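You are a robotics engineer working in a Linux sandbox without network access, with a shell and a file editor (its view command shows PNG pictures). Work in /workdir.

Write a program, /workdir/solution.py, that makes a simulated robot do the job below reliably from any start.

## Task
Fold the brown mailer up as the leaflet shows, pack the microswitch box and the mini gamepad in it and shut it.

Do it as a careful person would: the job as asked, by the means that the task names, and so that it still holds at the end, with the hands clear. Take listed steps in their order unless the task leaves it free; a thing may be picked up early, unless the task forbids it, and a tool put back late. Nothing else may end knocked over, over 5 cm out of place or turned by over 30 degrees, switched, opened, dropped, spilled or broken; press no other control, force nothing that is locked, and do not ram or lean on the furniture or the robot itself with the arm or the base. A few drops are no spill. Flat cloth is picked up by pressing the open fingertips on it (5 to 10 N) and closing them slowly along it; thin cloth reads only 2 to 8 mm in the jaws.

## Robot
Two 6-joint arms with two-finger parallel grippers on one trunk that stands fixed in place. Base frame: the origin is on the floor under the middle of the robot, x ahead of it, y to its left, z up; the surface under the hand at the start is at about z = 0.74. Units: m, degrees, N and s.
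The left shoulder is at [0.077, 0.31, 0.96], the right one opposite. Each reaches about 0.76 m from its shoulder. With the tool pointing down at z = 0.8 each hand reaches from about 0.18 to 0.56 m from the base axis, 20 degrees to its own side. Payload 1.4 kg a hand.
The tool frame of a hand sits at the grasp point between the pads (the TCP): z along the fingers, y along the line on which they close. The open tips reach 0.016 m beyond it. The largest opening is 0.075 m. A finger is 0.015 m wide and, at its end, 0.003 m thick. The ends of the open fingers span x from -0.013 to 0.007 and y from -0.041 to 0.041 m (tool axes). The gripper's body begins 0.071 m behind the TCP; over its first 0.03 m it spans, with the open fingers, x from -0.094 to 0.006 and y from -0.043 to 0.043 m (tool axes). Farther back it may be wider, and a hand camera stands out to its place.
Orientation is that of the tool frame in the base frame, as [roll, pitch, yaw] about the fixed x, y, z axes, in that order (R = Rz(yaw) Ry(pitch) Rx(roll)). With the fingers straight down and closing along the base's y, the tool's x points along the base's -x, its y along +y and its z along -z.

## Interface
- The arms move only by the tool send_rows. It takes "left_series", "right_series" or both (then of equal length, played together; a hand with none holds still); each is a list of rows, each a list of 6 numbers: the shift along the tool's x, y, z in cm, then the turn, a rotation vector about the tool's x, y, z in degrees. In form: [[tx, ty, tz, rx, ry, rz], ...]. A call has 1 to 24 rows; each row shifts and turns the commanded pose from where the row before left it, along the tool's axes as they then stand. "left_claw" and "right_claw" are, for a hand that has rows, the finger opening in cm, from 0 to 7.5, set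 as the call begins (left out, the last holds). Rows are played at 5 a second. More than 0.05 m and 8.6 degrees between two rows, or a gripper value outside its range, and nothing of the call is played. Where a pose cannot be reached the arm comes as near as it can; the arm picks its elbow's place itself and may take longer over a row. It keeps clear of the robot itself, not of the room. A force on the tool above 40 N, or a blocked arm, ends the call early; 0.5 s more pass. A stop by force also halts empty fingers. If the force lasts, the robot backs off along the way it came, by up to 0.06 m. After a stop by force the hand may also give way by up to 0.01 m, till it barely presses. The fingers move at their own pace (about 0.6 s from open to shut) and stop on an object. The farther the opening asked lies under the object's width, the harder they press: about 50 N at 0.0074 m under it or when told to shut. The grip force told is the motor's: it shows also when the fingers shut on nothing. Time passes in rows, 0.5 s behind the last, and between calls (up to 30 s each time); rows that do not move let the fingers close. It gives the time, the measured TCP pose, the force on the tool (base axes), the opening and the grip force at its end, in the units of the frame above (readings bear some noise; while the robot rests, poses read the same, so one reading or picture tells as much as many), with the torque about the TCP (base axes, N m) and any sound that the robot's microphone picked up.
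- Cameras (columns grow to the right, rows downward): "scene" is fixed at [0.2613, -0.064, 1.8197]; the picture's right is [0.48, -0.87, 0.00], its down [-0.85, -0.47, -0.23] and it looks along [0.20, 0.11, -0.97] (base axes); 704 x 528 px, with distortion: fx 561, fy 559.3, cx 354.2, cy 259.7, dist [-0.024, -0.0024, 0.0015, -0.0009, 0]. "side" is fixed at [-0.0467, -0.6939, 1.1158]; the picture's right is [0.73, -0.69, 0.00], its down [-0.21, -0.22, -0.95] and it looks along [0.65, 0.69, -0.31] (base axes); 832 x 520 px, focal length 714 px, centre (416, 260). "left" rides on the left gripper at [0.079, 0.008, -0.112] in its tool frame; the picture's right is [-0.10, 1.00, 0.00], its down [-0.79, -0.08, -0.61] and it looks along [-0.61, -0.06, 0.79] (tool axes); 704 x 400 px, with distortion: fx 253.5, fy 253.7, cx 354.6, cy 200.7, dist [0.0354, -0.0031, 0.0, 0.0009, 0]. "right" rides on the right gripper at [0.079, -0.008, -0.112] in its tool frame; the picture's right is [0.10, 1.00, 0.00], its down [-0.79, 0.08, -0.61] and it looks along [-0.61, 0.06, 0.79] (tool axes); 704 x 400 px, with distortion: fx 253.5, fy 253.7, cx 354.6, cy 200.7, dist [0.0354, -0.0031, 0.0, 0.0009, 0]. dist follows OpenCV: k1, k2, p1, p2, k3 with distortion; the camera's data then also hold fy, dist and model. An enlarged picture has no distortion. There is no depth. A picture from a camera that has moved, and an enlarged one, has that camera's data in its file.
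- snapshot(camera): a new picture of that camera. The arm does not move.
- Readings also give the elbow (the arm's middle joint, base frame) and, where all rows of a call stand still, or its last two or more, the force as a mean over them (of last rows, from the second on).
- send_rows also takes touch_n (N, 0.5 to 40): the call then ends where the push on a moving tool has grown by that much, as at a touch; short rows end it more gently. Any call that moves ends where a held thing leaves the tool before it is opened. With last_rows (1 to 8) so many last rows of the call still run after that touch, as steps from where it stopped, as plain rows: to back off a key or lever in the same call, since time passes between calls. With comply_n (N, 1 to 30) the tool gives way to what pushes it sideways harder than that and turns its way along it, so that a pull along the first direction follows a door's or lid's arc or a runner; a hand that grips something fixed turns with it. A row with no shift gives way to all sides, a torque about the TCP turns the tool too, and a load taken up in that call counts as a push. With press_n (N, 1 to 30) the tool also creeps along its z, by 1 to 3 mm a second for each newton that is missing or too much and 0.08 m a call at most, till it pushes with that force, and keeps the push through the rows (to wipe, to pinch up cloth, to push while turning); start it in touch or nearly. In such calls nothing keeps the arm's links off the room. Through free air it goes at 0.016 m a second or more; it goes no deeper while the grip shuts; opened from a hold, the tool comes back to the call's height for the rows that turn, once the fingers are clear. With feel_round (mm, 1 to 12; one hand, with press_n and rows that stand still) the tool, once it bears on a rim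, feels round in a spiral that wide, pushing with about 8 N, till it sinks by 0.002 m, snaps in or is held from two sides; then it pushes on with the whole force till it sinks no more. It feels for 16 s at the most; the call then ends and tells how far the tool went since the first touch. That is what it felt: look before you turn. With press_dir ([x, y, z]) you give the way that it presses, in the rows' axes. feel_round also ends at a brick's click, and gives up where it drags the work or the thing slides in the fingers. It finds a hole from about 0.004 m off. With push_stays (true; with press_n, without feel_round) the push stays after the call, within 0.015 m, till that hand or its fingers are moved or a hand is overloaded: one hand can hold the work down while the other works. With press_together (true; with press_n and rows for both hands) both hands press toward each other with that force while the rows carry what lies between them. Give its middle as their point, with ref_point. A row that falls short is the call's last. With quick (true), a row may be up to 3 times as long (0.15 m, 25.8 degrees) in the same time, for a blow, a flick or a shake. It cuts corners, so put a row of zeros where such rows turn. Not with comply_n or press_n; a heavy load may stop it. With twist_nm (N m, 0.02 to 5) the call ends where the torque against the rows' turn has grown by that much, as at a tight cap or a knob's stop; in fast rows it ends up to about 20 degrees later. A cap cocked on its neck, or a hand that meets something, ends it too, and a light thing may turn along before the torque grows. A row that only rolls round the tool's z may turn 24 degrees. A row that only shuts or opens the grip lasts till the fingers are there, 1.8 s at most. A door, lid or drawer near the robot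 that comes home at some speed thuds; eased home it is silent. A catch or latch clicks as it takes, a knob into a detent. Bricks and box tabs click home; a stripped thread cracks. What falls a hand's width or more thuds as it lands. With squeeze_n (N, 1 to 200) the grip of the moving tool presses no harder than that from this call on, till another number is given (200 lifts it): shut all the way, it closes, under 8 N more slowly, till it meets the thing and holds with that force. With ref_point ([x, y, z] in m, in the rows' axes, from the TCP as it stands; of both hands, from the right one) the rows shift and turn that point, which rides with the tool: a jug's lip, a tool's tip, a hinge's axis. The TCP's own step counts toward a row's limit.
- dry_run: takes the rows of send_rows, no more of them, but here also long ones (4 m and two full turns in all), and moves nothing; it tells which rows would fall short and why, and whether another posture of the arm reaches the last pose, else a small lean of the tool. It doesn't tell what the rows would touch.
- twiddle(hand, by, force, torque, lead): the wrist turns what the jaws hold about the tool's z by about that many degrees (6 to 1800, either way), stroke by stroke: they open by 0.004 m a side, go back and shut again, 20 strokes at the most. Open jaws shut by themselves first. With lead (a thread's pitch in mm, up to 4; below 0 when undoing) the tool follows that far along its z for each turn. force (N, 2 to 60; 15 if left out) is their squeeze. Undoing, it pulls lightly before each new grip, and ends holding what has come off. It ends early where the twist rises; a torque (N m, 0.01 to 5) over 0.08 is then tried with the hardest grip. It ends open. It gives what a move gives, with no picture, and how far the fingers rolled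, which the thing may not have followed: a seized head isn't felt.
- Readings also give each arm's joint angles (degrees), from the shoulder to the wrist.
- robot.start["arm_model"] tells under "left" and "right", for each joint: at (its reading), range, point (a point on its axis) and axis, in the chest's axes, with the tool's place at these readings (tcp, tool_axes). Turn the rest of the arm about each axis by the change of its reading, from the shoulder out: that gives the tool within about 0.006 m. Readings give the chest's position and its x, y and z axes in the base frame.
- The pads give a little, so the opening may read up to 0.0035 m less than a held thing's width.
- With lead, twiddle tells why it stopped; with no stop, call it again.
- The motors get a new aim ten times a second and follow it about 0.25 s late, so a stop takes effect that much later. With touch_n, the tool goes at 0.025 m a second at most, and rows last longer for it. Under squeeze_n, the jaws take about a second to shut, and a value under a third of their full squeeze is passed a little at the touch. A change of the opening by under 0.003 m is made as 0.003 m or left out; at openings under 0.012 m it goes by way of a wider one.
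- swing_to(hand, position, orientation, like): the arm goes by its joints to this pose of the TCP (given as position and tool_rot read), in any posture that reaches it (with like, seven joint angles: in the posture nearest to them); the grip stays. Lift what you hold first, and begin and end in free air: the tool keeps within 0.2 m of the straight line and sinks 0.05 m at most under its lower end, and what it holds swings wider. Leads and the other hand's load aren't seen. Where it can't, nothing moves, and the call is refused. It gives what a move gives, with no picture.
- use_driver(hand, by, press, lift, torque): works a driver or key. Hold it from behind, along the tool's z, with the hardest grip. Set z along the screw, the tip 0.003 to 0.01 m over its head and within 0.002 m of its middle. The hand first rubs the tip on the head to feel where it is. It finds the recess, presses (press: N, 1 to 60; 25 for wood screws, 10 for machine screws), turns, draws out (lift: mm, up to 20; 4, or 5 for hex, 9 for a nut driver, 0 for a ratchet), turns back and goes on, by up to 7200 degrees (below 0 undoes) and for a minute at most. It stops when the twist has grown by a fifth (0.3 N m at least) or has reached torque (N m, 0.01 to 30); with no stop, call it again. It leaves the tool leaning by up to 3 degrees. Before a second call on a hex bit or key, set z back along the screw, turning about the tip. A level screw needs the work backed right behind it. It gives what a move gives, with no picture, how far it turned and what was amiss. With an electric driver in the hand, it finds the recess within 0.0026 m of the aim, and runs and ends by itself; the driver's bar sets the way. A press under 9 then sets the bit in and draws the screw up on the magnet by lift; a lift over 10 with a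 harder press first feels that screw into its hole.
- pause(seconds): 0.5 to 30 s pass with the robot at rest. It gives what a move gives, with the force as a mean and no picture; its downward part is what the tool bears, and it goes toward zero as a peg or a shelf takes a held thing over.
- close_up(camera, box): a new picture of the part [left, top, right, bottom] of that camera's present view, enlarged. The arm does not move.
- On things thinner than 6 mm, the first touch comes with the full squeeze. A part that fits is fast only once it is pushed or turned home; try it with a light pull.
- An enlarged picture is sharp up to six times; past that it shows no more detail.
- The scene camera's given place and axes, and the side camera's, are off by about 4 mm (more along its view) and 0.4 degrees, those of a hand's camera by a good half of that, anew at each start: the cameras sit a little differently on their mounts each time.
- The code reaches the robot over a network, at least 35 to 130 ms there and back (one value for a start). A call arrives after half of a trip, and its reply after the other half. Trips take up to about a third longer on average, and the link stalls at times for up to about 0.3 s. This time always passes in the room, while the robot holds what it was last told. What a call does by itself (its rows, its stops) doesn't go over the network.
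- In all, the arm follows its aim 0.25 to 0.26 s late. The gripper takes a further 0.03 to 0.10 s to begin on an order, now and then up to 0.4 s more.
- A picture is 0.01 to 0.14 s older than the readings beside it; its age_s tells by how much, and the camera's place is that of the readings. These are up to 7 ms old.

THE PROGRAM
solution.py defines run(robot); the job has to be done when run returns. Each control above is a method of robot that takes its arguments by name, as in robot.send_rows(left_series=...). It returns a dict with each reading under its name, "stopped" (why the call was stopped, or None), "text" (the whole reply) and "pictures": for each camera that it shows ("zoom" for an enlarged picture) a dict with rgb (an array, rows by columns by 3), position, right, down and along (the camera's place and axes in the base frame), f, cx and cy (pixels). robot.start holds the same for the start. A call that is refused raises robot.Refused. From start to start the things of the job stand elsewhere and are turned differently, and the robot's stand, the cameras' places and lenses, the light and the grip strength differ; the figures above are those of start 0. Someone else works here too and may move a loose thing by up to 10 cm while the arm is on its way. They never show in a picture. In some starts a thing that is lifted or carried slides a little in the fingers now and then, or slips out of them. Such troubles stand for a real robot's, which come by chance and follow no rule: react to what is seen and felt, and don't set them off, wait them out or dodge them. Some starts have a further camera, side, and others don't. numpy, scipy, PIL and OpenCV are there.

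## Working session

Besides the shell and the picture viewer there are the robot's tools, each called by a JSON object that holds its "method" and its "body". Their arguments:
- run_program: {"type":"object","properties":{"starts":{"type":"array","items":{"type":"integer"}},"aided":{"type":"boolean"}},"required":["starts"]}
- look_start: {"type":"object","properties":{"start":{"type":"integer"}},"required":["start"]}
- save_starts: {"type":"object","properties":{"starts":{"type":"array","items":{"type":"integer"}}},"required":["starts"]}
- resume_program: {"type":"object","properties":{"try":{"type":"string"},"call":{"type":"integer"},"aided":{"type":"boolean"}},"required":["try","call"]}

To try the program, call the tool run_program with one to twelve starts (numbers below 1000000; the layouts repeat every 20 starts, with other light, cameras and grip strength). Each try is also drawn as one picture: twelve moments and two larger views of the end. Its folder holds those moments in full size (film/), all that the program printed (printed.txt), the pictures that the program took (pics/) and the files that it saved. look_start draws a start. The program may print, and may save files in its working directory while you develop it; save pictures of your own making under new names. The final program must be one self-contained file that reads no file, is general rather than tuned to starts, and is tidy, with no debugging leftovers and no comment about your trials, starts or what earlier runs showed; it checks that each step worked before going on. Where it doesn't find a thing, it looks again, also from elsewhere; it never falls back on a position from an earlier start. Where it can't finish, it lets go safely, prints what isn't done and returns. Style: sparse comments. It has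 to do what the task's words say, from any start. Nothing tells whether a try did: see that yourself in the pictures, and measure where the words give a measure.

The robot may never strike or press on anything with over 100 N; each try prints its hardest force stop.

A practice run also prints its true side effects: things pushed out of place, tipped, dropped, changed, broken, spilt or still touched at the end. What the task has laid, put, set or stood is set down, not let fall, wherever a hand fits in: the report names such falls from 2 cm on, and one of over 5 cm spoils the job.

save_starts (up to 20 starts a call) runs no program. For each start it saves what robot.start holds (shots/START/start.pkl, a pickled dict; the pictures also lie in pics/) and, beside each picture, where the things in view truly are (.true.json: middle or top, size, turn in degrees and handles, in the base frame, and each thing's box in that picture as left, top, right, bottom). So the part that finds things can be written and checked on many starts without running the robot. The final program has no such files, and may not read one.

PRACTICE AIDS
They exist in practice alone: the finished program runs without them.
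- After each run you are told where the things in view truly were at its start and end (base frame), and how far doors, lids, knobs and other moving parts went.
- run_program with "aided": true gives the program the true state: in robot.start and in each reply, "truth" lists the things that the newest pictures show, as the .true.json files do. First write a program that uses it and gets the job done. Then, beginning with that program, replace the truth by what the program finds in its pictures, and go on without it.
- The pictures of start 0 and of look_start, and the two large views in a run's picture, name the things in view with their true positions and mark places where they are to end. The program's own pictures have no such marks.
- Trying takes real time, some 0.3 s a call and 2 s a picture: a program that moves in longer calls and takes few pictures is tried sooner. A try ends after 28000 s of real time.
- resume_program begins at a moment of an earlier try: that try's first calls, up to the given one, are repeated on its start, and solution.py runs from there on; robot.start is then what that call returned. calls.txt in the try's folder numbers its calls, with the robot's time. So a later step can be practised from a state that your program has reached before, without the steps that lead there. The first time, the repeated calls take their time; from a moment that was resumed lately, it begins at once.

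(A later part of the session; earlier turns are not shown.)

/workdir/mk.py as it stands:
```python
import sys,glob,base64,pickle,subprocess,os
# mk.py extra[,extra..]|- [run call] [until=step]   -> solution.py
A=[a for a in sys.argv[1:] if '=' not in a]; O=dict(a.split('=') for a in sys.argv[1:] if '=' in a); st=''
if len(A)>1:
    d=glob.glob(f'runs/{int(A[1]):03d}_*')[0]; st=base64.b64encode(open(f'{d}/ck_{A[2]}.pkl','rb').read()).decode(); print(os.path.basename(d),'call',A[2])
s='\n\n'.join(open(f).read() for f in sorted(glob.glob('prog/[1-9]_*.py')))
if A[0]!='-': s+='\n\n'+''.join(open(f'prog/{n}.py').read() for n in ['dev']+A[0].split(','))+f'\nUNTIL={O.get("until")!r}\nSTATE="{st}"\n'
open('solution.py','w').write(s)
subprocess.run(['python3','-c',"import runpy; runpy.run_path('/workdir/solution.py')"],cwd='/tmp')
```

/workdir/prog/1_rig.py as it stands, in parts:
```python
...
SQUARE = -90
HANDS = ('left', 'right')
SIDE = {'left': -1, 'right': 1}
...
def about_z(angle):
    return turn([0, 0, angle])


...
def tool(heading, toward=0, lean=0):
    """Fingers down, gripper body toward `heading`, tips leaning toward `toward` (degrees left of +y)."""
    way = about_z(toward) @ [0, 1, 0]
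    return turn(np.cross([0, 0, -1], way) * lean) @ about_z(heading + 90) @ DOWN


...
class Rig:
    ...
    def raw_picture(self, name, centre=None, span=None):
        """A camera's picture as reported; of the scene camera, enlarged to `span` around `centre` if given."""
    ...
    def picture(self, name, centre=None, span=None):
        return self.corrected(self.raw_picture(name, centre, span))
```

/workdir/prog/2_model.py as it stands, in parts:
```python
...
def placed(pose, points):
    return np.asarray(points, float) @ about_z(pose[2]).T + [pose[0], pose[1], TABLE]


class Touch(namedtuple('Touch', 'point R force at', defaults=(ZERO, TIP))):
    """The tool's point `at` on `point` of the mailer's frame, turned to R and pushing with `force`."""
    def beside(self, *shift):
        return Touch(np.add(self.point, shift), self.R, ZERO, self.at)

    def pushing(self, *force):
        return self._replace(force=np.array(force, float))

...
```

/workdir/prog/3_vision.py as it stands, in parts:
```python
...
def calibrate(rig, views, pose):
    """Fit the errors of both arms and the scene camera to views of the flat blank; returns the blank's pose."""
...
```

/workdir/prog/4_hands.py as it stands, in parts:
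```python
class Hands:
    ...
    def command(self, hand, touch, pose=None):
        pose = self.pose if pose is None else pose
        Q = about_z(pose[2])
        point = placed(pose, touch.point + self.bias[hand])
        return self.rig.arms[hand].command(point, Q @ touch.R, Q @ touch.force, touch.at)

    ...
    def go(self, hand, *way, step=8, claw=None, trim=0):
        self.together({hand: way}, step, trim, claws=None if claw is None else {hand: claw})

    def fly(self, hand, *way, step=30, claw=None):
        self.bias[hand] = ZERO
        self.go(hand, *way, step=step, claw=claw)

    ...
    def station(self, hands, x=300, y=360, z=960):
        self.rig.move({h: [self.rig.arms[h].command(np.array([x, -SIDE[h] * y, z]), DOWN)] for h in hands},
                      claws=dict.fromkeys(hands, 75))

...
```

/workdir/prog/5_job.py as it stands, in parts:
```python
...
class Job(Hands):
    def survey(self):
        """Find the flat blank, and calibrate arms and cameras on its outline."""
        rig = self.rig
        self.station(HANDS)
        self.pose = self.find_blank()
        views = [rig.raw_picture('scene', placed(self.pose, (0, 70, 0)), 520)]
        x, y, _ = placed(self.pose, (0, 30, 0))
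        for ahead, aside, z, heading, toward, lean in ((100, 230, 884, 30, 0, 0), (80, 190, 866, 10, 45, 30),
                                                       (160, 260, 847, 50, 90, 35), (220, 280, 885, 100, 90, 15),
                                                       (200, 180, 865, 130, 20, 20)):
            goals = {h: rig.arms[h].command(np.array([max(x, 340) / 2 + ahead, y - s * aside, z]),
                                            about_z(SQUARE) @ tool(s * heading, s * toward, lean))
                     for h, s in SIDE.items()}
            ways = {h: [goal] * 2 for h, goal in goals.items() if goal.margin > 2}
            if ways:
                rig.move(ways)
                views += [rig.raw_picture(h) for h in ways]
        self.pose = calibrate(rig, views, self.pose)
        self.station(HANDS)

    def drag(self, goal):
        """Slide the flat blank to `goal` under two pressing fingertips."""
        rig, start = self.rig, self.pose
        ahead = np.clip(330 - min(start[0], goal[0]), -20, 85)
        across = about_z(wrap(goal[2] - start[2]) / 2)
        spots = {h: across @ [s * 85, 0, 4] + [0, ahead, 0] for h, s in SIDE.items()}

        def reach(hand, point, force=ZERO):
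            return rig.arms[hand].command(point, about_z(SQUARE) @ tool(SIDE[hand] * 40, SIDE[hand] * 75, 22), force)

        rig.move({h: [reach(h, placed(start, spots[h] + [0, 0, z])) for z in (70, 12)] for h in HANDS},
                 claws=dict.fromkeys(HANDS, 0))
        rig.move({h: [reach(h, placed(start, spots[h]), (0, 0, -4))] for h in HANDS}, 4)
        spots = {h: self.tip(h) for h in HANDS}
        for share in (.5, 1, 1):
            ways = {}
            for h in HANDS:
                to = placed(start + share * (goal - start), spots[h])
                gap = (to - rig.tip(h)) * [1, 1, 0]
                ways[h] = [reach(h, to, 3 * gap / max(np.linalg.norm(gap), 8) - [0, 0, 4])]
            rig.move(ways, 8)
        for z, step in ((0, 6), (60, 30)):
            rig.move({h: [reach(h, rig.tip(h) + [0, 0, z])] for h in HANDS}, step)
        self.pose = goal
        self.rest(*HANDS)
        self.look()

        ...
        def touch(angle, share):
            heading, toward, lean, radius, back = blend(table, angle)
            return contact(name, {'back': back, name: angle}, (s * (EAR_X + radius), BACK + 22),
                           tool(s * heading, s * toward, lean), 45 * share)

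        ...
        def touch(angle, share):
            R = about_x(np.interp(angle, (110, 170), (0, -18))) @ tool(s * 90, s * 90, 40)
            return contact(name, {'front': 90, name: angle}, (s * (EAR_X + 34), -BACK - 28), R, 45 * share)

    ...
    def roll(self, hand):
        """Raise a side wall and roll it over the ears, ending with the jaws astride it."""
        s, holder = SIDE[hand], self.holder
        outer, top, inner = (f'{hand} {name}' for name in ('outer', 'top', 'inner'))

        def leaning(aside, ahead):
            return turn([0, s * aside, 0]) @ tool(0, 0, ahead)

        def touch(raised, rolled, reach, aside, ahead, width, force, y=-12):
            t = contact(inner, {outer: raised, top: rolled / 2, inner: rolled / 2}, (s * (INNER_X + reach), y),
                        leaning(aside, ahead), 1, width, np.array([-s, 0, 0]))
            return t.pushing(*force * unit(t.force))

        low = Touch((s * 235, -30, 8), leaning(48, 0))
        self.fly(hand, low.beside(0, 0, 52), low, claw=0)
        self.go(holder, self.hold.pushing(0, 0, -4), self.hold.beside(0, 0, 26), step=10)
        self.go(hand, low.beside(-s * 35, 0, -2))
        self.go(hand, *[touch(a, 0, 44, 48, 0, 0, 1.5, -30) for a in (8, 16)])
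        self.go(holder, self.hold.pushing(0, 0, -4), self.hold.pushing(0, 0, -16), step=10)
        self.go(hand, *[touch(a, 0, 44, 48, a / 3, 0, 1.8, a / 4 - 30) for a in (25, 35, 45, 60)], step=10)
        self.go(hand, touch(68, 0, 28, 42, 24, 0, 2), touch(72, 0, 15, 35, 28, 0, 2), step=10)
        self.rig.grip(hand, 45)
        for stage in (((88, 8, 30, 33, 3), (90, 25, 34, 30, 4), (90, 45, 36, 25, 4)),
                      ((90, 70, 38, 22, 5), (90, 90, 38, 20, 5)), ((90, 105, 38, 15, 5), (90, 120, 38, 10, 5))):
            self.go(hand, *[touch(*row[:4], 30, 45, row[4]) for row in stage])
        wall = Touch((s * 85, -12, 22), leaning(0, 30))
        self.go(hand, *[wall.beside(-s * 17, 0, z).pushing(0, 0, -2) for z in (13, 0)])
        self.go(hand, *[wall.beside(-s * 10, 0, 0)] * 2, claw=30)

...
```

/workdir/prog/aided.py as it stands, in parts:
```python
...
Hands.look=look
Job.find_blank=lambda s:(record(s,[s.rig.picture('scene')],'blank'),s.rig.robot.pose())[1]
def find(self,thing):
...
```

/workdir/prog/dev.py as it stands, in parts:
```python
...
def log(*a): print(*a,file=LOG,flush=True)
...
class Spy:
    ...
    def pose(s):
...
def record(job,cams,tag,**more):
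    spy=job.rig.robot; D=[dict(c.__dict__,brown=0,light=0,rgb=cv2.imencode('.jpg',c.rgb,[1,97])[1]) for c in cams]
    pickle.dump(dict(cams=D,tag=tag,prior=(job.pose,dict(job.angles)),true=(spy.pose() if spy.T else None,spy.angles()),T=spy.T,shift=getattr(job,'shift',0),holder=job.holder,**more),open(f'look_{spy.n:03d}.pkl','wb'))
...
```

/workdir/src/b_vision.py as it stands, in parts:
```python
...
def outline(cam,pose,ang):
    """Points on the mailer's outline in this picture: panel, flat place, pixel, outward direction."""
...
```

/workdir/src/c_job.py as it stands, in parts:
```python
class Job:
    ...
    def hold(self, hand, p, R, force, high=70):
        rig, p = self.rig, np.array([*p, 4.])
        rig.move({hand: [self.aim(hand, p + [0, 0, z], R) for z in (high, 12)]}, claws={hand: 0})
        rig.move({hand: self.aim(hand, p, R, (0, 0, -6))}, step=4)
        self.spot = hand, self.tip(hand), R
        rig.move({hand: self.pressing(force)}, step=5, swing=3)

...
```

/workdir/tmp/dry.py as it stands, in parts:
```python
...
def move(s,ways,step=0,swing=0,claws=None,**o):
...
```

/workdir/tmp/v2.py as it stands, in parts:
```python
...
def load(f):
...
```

View /workdir/tmp/a.png

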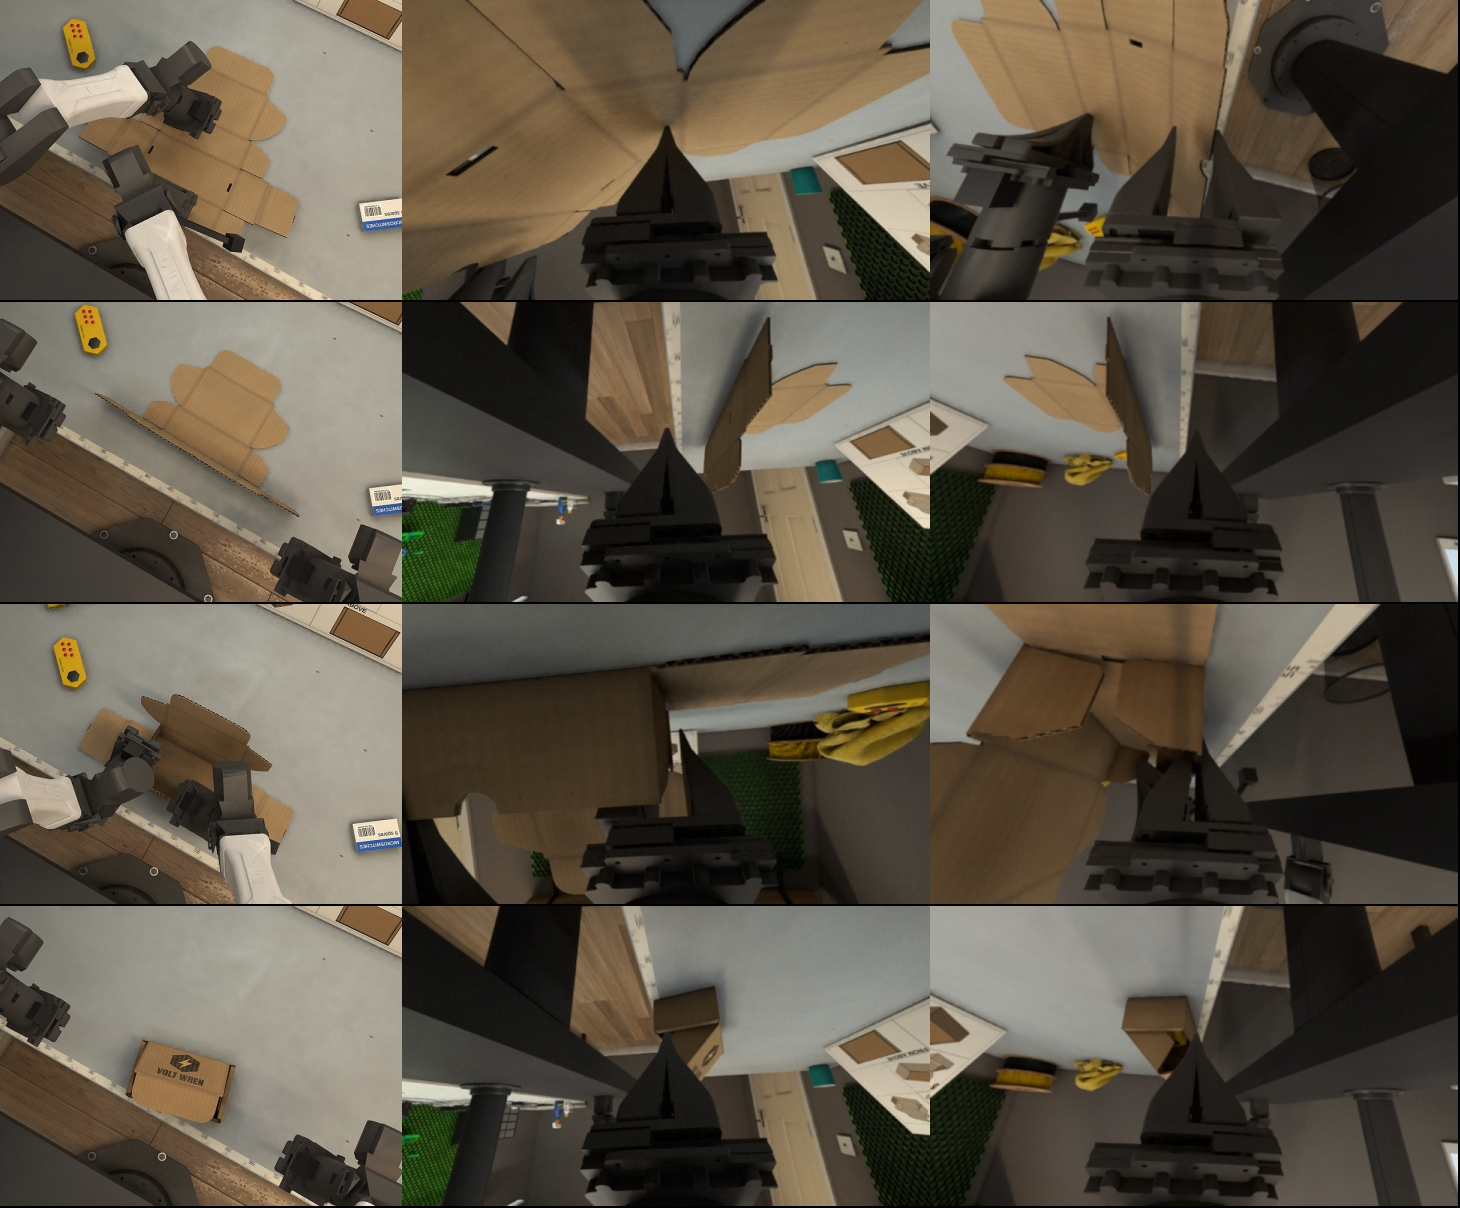

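```bash
cd /workdir; for s in 0 1 3; do echo "## $s"; grep -nE '^  roll|^  seat|^ERR|>>' runs/081_start$s/log.txt | cut -c1-150 | head -24; done; head -12 runs/081_start2/log.txt | cut -c1-300; grep calib runs/081_start*/log.txt | cut -c1-250
```

```text
## 0
90:  roll r(235 -30 8)e(-1 -1 -3)F(2 3 -3)w0 
91:  roll l(-83 9 36)e(0 0 7)F(0 0 2)w2 
92:  roll r(200 -30 6)e(-6 2 2)F(-3 -2 1)w0  |410 9 -90
93:  roll r(209 -7 35)e(-7 0 0)F(-3 -4 3)w0 RI=2 RO=5 RT=3 |412 13 -89
94:  roll l(-83 9 10)e(0 0 0)F(-1 0 -18)w2 RI=4 RO=7 |406 17 -88
95:  roll r(144 -21 95)e(5 1 -2)F(-2 -7 3)w0 RI=7 RO=57 RT=8
96:  roll r(127 -39 117)e(2 -2 -4)F(-3 6 -1)w0 RI=4 RO=74 RT=4
97:  roll r(61 -17 94)e(-5 3 6)F(-8 6 -2)w45 RI=13 RO=90 RT=34
98:  roll r(44 -17 67)e(-10 4 9)F(0 -1 -3)w45 RI=11 RT=90
99:  roll r(47 -17 45)e(-14 4 8)F(-2 3 -3)w45 RI=40 RT=98
100:  roll r(68 -12 22)e(-2 3 -1)F(-1 2 -4)w45 
101:  roll r(75 -12 22)e(-4 2 1)F(1 -1 0)w30 RI=57
102:  seat r(75 -7 30)e(-4 7 6)F(2 -1 0)w30 RI=59
103:  seat r(85 -7 30)e(-5 3 4)F(1 -1 -1)w9 RI=111 RT=69
104:  seat r(90 -10 26)e(1 -3 -1)F(2 -2 -12)w9 RI=104 RT=76
105:  seat r(89 -8 27)e(1 2 0)F(-6 5 -14)w10 RI=101 RT=79
106:   >> heard: click
107:  seat r(88 -10 26)e(1 0 0)F(-10 5 -17)w11 
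108:  seat r(88 -10 26)e(0 -1 0)F(-13 6 -17)w13 RI=99 RT=81
109:  seat r(85 -7 30)e(-4 3 5)F(1 -1 0)w9 
110:  seat r(85 -7 30)e(-4 2 4)F(1 -2 1)w30 
111:  seat r(180 -19 108)e(0 -1 0)F(2 -2 1)w30 
118:  roll l(-235 -30 8)e(1 0 -1)F(-1 3 -3)w0 
119:  roll r(43 -48 62)e(1 -1 6)F(2 -4 2)w2 front=89
## 1
90:  roll r(235 -30 8)e(-3 -2 -2)F(2 6 -4)w0 
91:  roll l(-86 10 37)e(0 0 5)F(0 0 2)w2 
92:  roll r(200 -30 6)e(-2 0 4)F(-1 -1 0)w0 
93:  roll r(209 -7 35)e(-4 -1 1)F(-2 -1 2)w0 RI=2 RO=4 RT=2
94:  roll l(-86 10 11)e(0 0 -1)F(0 0 -18)w2 LBE=88 LFE=88 RI=4 RO=8 RT=4 |410 6 -87
95:  roll r(144 -21 95)e(3 1 -2)F(-4 -7 2)w0 RI=7 RO=54 RT=8
96:  roll r(127 -39 117)e(3 -1 -2)F(-1 -7 2)w0 RFE=87 RI=4 RO=70 RT=5
97:  roll r(61 -17 94)e(-3 -1 6)F(-3 1 -1)w45 RFE=90 RI=12 RO=90 RT=30
98:  roll r(44 -17 67)e(-7 -1 6)F(1 -1 -3)w45 RT=85
99:  roll r(47 -17 45)e(-13 -1 5)F(1 -5 -2)w45 RI=44 RT=97
100:  roll r(68 -12 22)e(1 -1 0)F(-1 0 -4)w45 RO=88
101:  roll r(75 -12 22)e(0 -1 1)F(1 0 0)w30 RI=58
102:  seat r(75 -7 30)e(0 4 4)F(1 -1 0)w30 RI=60
103:  seat r(85 -7 30)e(1 2 3)F(2 -1 -3)w9 RI=108 RO=90 RT=73
104:  seat r(84 -9 27)e(3 -2 -1)F(2 1 -15)w9 
105:  seat r(82 -7 28)e(1 3 1)F(-5 6 -16)w9 RI=105 RT=75
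106:   >> heard: click
107:  seat r(81 -10 27)e(0 -1 0)F(-6 3 -16)w12 RI=100 RT=80
108:  seat r(81 -9 27)e(-1 1 0)F(-12 7 -18)w14 RI=96 RT=85
109:  seat r(85 -7 30)e(-1 2 5)F(3 -1 0)w9 
110:  seat r(85 -7 30)e(0 1 4)F(2 0 0)w30 
111:  seat r(180 -19 108)e(-1 -3 3)F(3 -3 1)w30 
118:  roll l(-235 -30 8)e(1 2 -3)F(-3 6 -3)w0 
119:  roll r(40 -53 63)e(1 -1 5)F(4 -5 4)w3  |410 -0 -85
## 3
90:  roll r(235 -30 8)e(-4 2 2)F(3 6 -4)w0 
91:  roll l(-79 13 34)e(0 0 5)F(-4 -6 2)w2 LBE=92 LFE=92 |431 -6 -88
92:  roll r(200 -30 6)e(-7 3 4)F(-5 -3 1)w0 
93:  roll r(209 -7 35)e(-8 3 5)F(-2 -1 2)w0 RI=2 RO=5 RT=3 |432 -2 -88
94:  roll l(-79 13 8)e(0 0 0)F(-1 -1 -18)w2 RI=4 |427 2 -87
95:  roll r(144 -21 95)e(3 9 4)F(-3 -9 4)w0 RI=7 RO=53 RT=14
96:  roll r(127 -39 117)e(2 0 3)F(-1 -2 0)w0 RI=3 RO=73 RT=9
97:  roll r(61 -17 94)e(-3 6 11)F(-4 2 -2)w45 RI=11 RO=90 RT=45
98:  roll r(44 -17 67)e(-10 10 16)F(0 -1 -3)w45 RI=14 RT=96
99:  roll r(47 -17 45)e(-16 11 16)F(-1 2 -2)w45 RI=50
100:  roll r(68 -12 22)e(-5 8 9)F(0 0 -3)w45 RI=47
101:  roll r(75 -12 22)e(-5 6 9)F(0 1 0)w30 RI=68 RT=92
102:  seat r(75 -7 30)e(-6 7 8)F(-2 0 -1)w28 
103:  seat r(85 -7 30)e(-5 4 7)F(1 -1 -2)w9 RI=109 RT=71 |430 4 -85
104:  seat r(90 -11 23)e(2 -3 0)F(4 -2 -17)w9 
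105:  seat r(88 -8 23)e(2 2 1)F(-6 5 -20)w9 
106:  seat r(86 -10 22)e(1 0 0)F(-9 5 -20)w10 RI=105 RT=75
107:  seat r(85 -10 23)e(0 0 1)F(-17 10 -24)w12 RI=102 RT=78
108:   >> heard: click
109:  seat r(86 -10 21)e(1 -1 -1)F(-16 7 -23)w13 RT=80
110:  seat r(85 -7 30)e(-5 3 8)F(1 0 0)w9 RT=78 |431 7 -85
111:  seat r(85 -7 30)e(-5 2 8)F(2 -1 1)w30 
112:  seat r(180 -19 108)e(3 -1 6)F(1 -1 1)w30 
119:  roll l(-235 -30 8)e(-1 -1 -1)F(0 4 -5)w0 
   >> right hand out of reach, approached as far as the arm can: row 5 (row 5: the arm would meet the robot's body; short by 0.006 m and 5.0 degrees)
ERR Failed('an arm was stopped on its way') [('survey', 1194), ('survey', 640), ('move', 251)]
end  |248 -69 -105
runs/081_start0/log.txt:calib 10 10 [448.2 -83.5 -62.1] [0.9 0.7 0.6 0.5 0.9 0.9] [array([ 0.2,  0.8, -0.3, -2. ,  0.3,  0.1]), array([ 0.2,  0.1,  0.1, -2. ,  2.2, -2.3]), array([ 3.9, -1.5, -3.8, -0.2, -0.4, -0.2])]
runs/081_start1/log.txt:calib 11 11 [435.6  38.7 -82.9] [0.5 0.9 0.6 0.5 1.1 0.9] [array([ 0.6, -0.1, -0.2, -2.5,  0.5, -0.1]), array([-1.1,  0.3,  0.2,  0.4, -1.1,  3.9]), array([ 1.8,  0.2, -0.8,  0.1, -0.1, -1. ])]
runs/081_start3/log.txt:calib 10 10 [253.5 -98.3 -65.5] [4.4 2.7 1.7 4.4 3.6 1. ] [array([ 0.7, -4.3,  0.9,  0.6, -0.2, -1.8]), array([-0.5,  0.1,  1. ,  2. , -0.9,  1.3]), array([-4.7, -0.1,  8.3,  0.1,  0.6,  0.2])]
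```

```bash
cd /workdir; for s in 1 3; do echo "## $s"; sed -n '118,140p' runs/081_start$s/log.txt | cut -c1-200; done; sed -n '118,142p' runs/081_start0/log.txt | cut -c1-150
```

```text
## 1
  roll l(-235 -30 8)e(1 2 -3)F(-3 6 -3)w0 
  roll r(40 -53 63)e(1 -1 5)F(4 -5 4)w3  |410 -0 -85
  roll l(-200 -30 6)e(8 1 4)F(1 4 -1)w0 
  roll l(-209 -7 35)e(6 -2 -1)F(4 -4 5)w0 LI=2 LO=2 LT=2 |411 -7 -86
  roll r(40 -53 37)e(0 -1 1)F(1 -1 -16)w3 
  roll l(-144 -21 95)e(-5 3 -7)F(2 -2 1)w0 
  roll l(-127 -39 117)e(-5 0 -6)F(-1 -5 2)w0 
  roll l(-61 -17 94)e(-5 14 3)F(2 3 -1)w45 
  roll l(-44 -17 67)e(18 21 22)F(5 4 -3)w45 
  roll l(-47 -17 45)e(25 11 15)F(2 2 -3)w45 
  roll l(-68 -12 22)e(1 4 1)F(2 0 -2)w45 
  roll l(-75 -12 22)e(-2 1 2)F(1 4 0)w30 
== 226 rollL t373 
  seat l(-75 -7 30)e(0 0 1)F(-1 -2 1)w30 
  seat l(-85 -7 30)e(-4 0 0)F(-2 -1 0)w7 
  seat l(-81 -7 30)e(-2 -1 0)F(1 -3 -12)w7 
  seat l(-80 -6 30)e(1 -2 3)F(3 -2 -9)w7 
  seat l(-81 -3 27)e(1 -4 2)F(4 -3 -12)w7 
  seat l(-82 0 25)e(2 -1 3)F(9 0 -14)w8 LBE=86 LFE=86
  seat l(-84 1 22)e(1 0 -2)F(12 1 -18)w10 front=91
   >> stopped in row 4 (left hand): the held thing left the tool; the commanded pose is now the measured one
  seat l(-85 -7 30)e(-8 4 0)F(-3 -3 3)w7 LBE=90 LFE=90 |409 -3 -86
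  seat l(-85 -7 30)e(2 3 2)F(-1 -2 1)w59 LFE=88
## 3
== 235 frontR t371 
  roll l(-235 -30 8)e(-1 -1 -1)F(0 4 -5)w0 
  roll r(42 -50 55)e(1 -1 11)F(-1 0 2)w2  |423 5 -84
   >> stopped in row 4 (left hand): the force on the tool passed its limit at 40 N (the readings are from after the stop); the commanded pose is now the measured one
ERR Failed('an arm was stopped on its way') [('<lambda>', 1215), ('roll', 893), ('go', 545), ('together', 1166), ('together', 538), ('move', 251)]
end back=88 front=89 LBE=86 LFE=90 LO=1 RBE=89 RFE=90 RI=101 RO=90 RT=78 |422 5 -84
  roll l(-235 -30 8)e(1 0 -1)F(-1 3 -3)w0 
  roll r(43 -48 62)e(1 -1 6)F(2 -4 2)w2 front=89
  roll l(-200 -30 6)e(3 3 2)F(2 -3 2)w0 
  roll l(-209 -7 35)e(6 2 1)F(1 -1 3)w0 LI=2 LO=5 LT=3 |407 13 -88
  roll r(43 -48 36)e(1 -1 0)F(-1 -1 -18)w2 LI=4 LO=7 |403 8 -88
  roll l(-144 -21 95)e(-2 2 -3)F(4 -2 0)w0 LI=7 LO=56 LT=8
  roll l(-127 -39 117)e(0 -2 -4)F(2 -1 -2)w0 LI=4 LO=72 LT=5
  roll l(-61 -17 94)e(6 2 3)F(3 -2 0)w45 LI=13 LO=90 LT=32
  roll l(-44 -17 67)e(9 3 9)F(1 0 -3)w45 LI=11 LT=92
  roll l(-47 -17 45)e(15 3 6)F(1 0 -4)w46 LI=43 LT=99
  roll l(-68 -12 22)e(1 3 -1)F(-4 -3 0)w46 
  roll l(-75 -12 22)e(2 1 0)F(-1 -2 0)w29 LI=57
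== 225 rollL t361 
  seat l(-75 -7 30)e(3 7 2)F(1 1 -3)w28 
  seat l(-85 -7 30)e(2 3 0)F(-1 0 -2)w9 LI=110 LT=70
  seat l(-87 -10 30)e(-1 -2 -2)F(-3 -2 -13)w9 LI=107 LT=73
  seat l(-85 -8 32)e(-1 1 1)F(5 0 -17)w10 LI=103 LT=77
   >> heard: click
  seat l(-84 -9 31)e(0 1 0)F(9 3 -16)w11 LI=100 LT=80
  seat l(-84 -10 31)e(0 0 0)F(12 3 -17)w12 
  seat l(-85 -7 30)e(2 3 1)F(-3 -3 -1)w9 
  seat l(-85 -7 30)e(2 1 1)F(-1 0 0)w30 LI=98
  seat l(-180 -19 108)e(1 -1 1)F(-3 -3 1)w30 
== 238 seatL t377 
  let_go r(42 -48 37)e(-2 1 1)F(2 0 0)w2  |398 -1 -117
```

```bash
cd /workdir; python3 - <<'E'
import re
p='prog/5_job.py'; s=open(p).read()
a=s.index('    def survey(self):'); b=s.index('    def drag(self, goal):')
s=s[:a]+'''    def survey(self):
        """Find the flat blank, and calibrate arms and cameras on its outline."""
        rig = self.rig
        self.station(HANDS)
        self.pose = self.find_blank()
        views = [rig.raw_picture('scene', placed(self.pose, (0, 70, 0)), 520)]
        for x, y, z, heading, toward, lean in ((325, 230, 884, 30, 0, 0), (305, 190, 866, 10, 45, 30),
                                               (385, 260, 847, 50, 90, 35), (445, 280, 885, 100, 90, 15),
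                                               (425, 180, 865, 130, 20, 20)):
            rig.move({h: [rig.arms[h].command(np.array([x, -s * y, z]),
                                              about_z(SQUARE) @ tool(s * heading, s * toward, lean))] * 2
                      for h, s in SIDE.items()})
            views += [rig.raw_picture(h) for h in HANDS]
        record(self,views,'survey')
        self.pose = calibrate(rig, views, self.pose)
        self.station(HANDS)

'''+s[b:]
s=s.replace('''        low = Touch((s * 235, -30, 8), leaning(48, 0))
        self.fly(hand, low.beside(0, 0, 52), low, claw=0)
        self.go(holder, self.hold.pushing(0, 0, -4), self.hold.beside(0, 0, 26), step=10)
        self.go(hand, low.beside(-s * 35, 0, -2))
''','''        low = Touch((s * 235, -30, 15), leaning(52, 0))
        self.fly(hand, low.beside(0, 0, 45), low, claw=0)
        self.go(holder, self.hold.pushing(0, 0, -4), self.hold.beside(0, 0, 42), step=10)
        self.go(hand, low.beside(-s * 38, 0, 0))
''')
s=s.replace("self.go(hand, *[touch(a, 0, 44, 48, 0, 0, 1.5, -30) for a in (8, 16)])","self.go(hand, *[touch(a, 0, 44, 48, 0, 0, 1.5, -30) for a in (12, 20)])")
open(p,'w').write(s)
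p='prog/aided.py'; s=open(p).read()
s=s.replace("record(s,[s.rig.picture('scene')],'blank')","record(s,[s.rig.picture(n) for n in ('scene',*HANDS)],'blank')")
open(p,'w').write(s)
E
cat > prog/x.py <<'E'
def steps(job):
    def survey(): job.survey(); job.shift=job.pose-job.rig.robot.pose(); log('shift',job.shift)
    return [('survey',survey)]
E
python3 mk.py aided,x; python3 - <<'E'
import pickle
for n in range(20):
    st=pickle.load(open(f'/workdir/shots/{n}/start.pkl','rb')); print(n,st['chest position'],st['left_position'],st['right_position'],st['pictures']['scene']['position'])
E
```

```text
0 [-0.0, 0.0, 0.96] [0.3515, 0.4937, 0.9518] [0.3543, -0.1741, 0.9525] [ 0.2613 -0.064   1.8197]
1 [-0.0001, 0.0002, 0.9601] [0.2425, 0.4876, 1.0209] [0.2782, -0.4399, 0.9982] [0.1838 0.0708 1.8588]
2 [0.0002, 0.0, 0.9601] [0.2695, 0.041, 0.9928] [0.3493, -0.2597, 0.9536] [ 0.1232 -0.054   1.7375]
3 [0.0, 0.0, 0.96] [0.2721, 0.0375, 0.9528] [0.2774, -0.2813, 0.9948] [-0.0482 -0.246   2.0538]
4 [-0.0001, -0.0002, 0.96] [0.2687, 0.0477, 0.9859] [0.2802, -0.5718, 0.9536] [ 0.16   -0.3002  1.7974]
5 [-0.0001, -0.0002, 0.9597] [0.2269, 0.5039, 0.9998] [0.2695, -0.043, 0.9527] [ 0.2025 -0.0244  1.789 ]
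6 [0.0, 0.0001, 0.9599] [0.2313, 0.4999, 0.9805] [0.2698, -0.0479, 0.9523] [0.0564 0.2075 1.7437]
7 [-0.0, 0.0001, 0.9599] [0.2644, 0.4564, 0.9754] [0.3131, -0.1148, 0.953] [ 0.1835 -0.0905  1.7759]
8 [0.0, 0.0002, 0.9601] [0.2422, 0.4885, 0.9957] [0.2609, -0.0843, 0.9971] [ 0.1529 -0.1308  1.7672]
9 [-0.0001, -0.0, 0.96] [0.321, 0.0986, 0.9527] [0.3586, -0.1667, 0.9525] [ 0.1723 -0.1681  1.7464]
10 [-0.0, 0.0, 0.96] [0.3512, 0.3365, 0.9524] [0.274, -0.0219, 0.9525] [0.7475 0.0997 1.8119]
11 [-0.0, 0.0, 0.9602] [0.3185, 0.2269, 1.0027] [0.272, -0.0337, 0.9531] [ 0.1838 -0.0101  1.7987]
12 [0.0001, -0.0001, 0.9601] [0.2668, 0.5893, 0.9534] [0.2944, -0.4097, 0.9502] [ 0.2654 -0.1689  1.8587]
13 [-0.0, 0.0, 0.96] [0.2614, 0.0762, 1.0091] [0.3291, -0.217, 0.9899] [ 0.1258 -0.2737  1.7252]
14 [-0.0, -0.0, 0.96] [0.2727, 0.0319, 0.953] [0.3306, -0.2166, 0.9526] [ 0.6328 -0.3002  2.0506]
15 [0.0001, 0.0, 0.9601] [0.3007, 0.1453, 1.017] [0.3085, -0.1255, 0.9986] [ 0.2031 -0.173   1.7461]
16 [-0.0, -0.0, 0.9599] [0.3212, 0.0903, 0.9533] [0.3068, -0.1327, 0.9526] [-0.0902  0.2135  2.0699]
17 [0.0001, 0.0, 0.9601] [0.3237, 0.0903, 0.9527] [0.3171, -0.5397, 0.9529] [ 0.2542 -0.3894  1.7753]
18 [-0.0001, 0.0, 0.96] [0.275, 0.4398, 0.9892] [0.3004, -0.1462, 1.0163] [ 0.109  -0.1159  1.8132]
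19 [0.0001, 0.0001, 0.96] [0.3087, 0.1295, 0.9907] [0.2592, -0.0828, 1.0039] [ 0.0905 -0.0652  1.7452]
```

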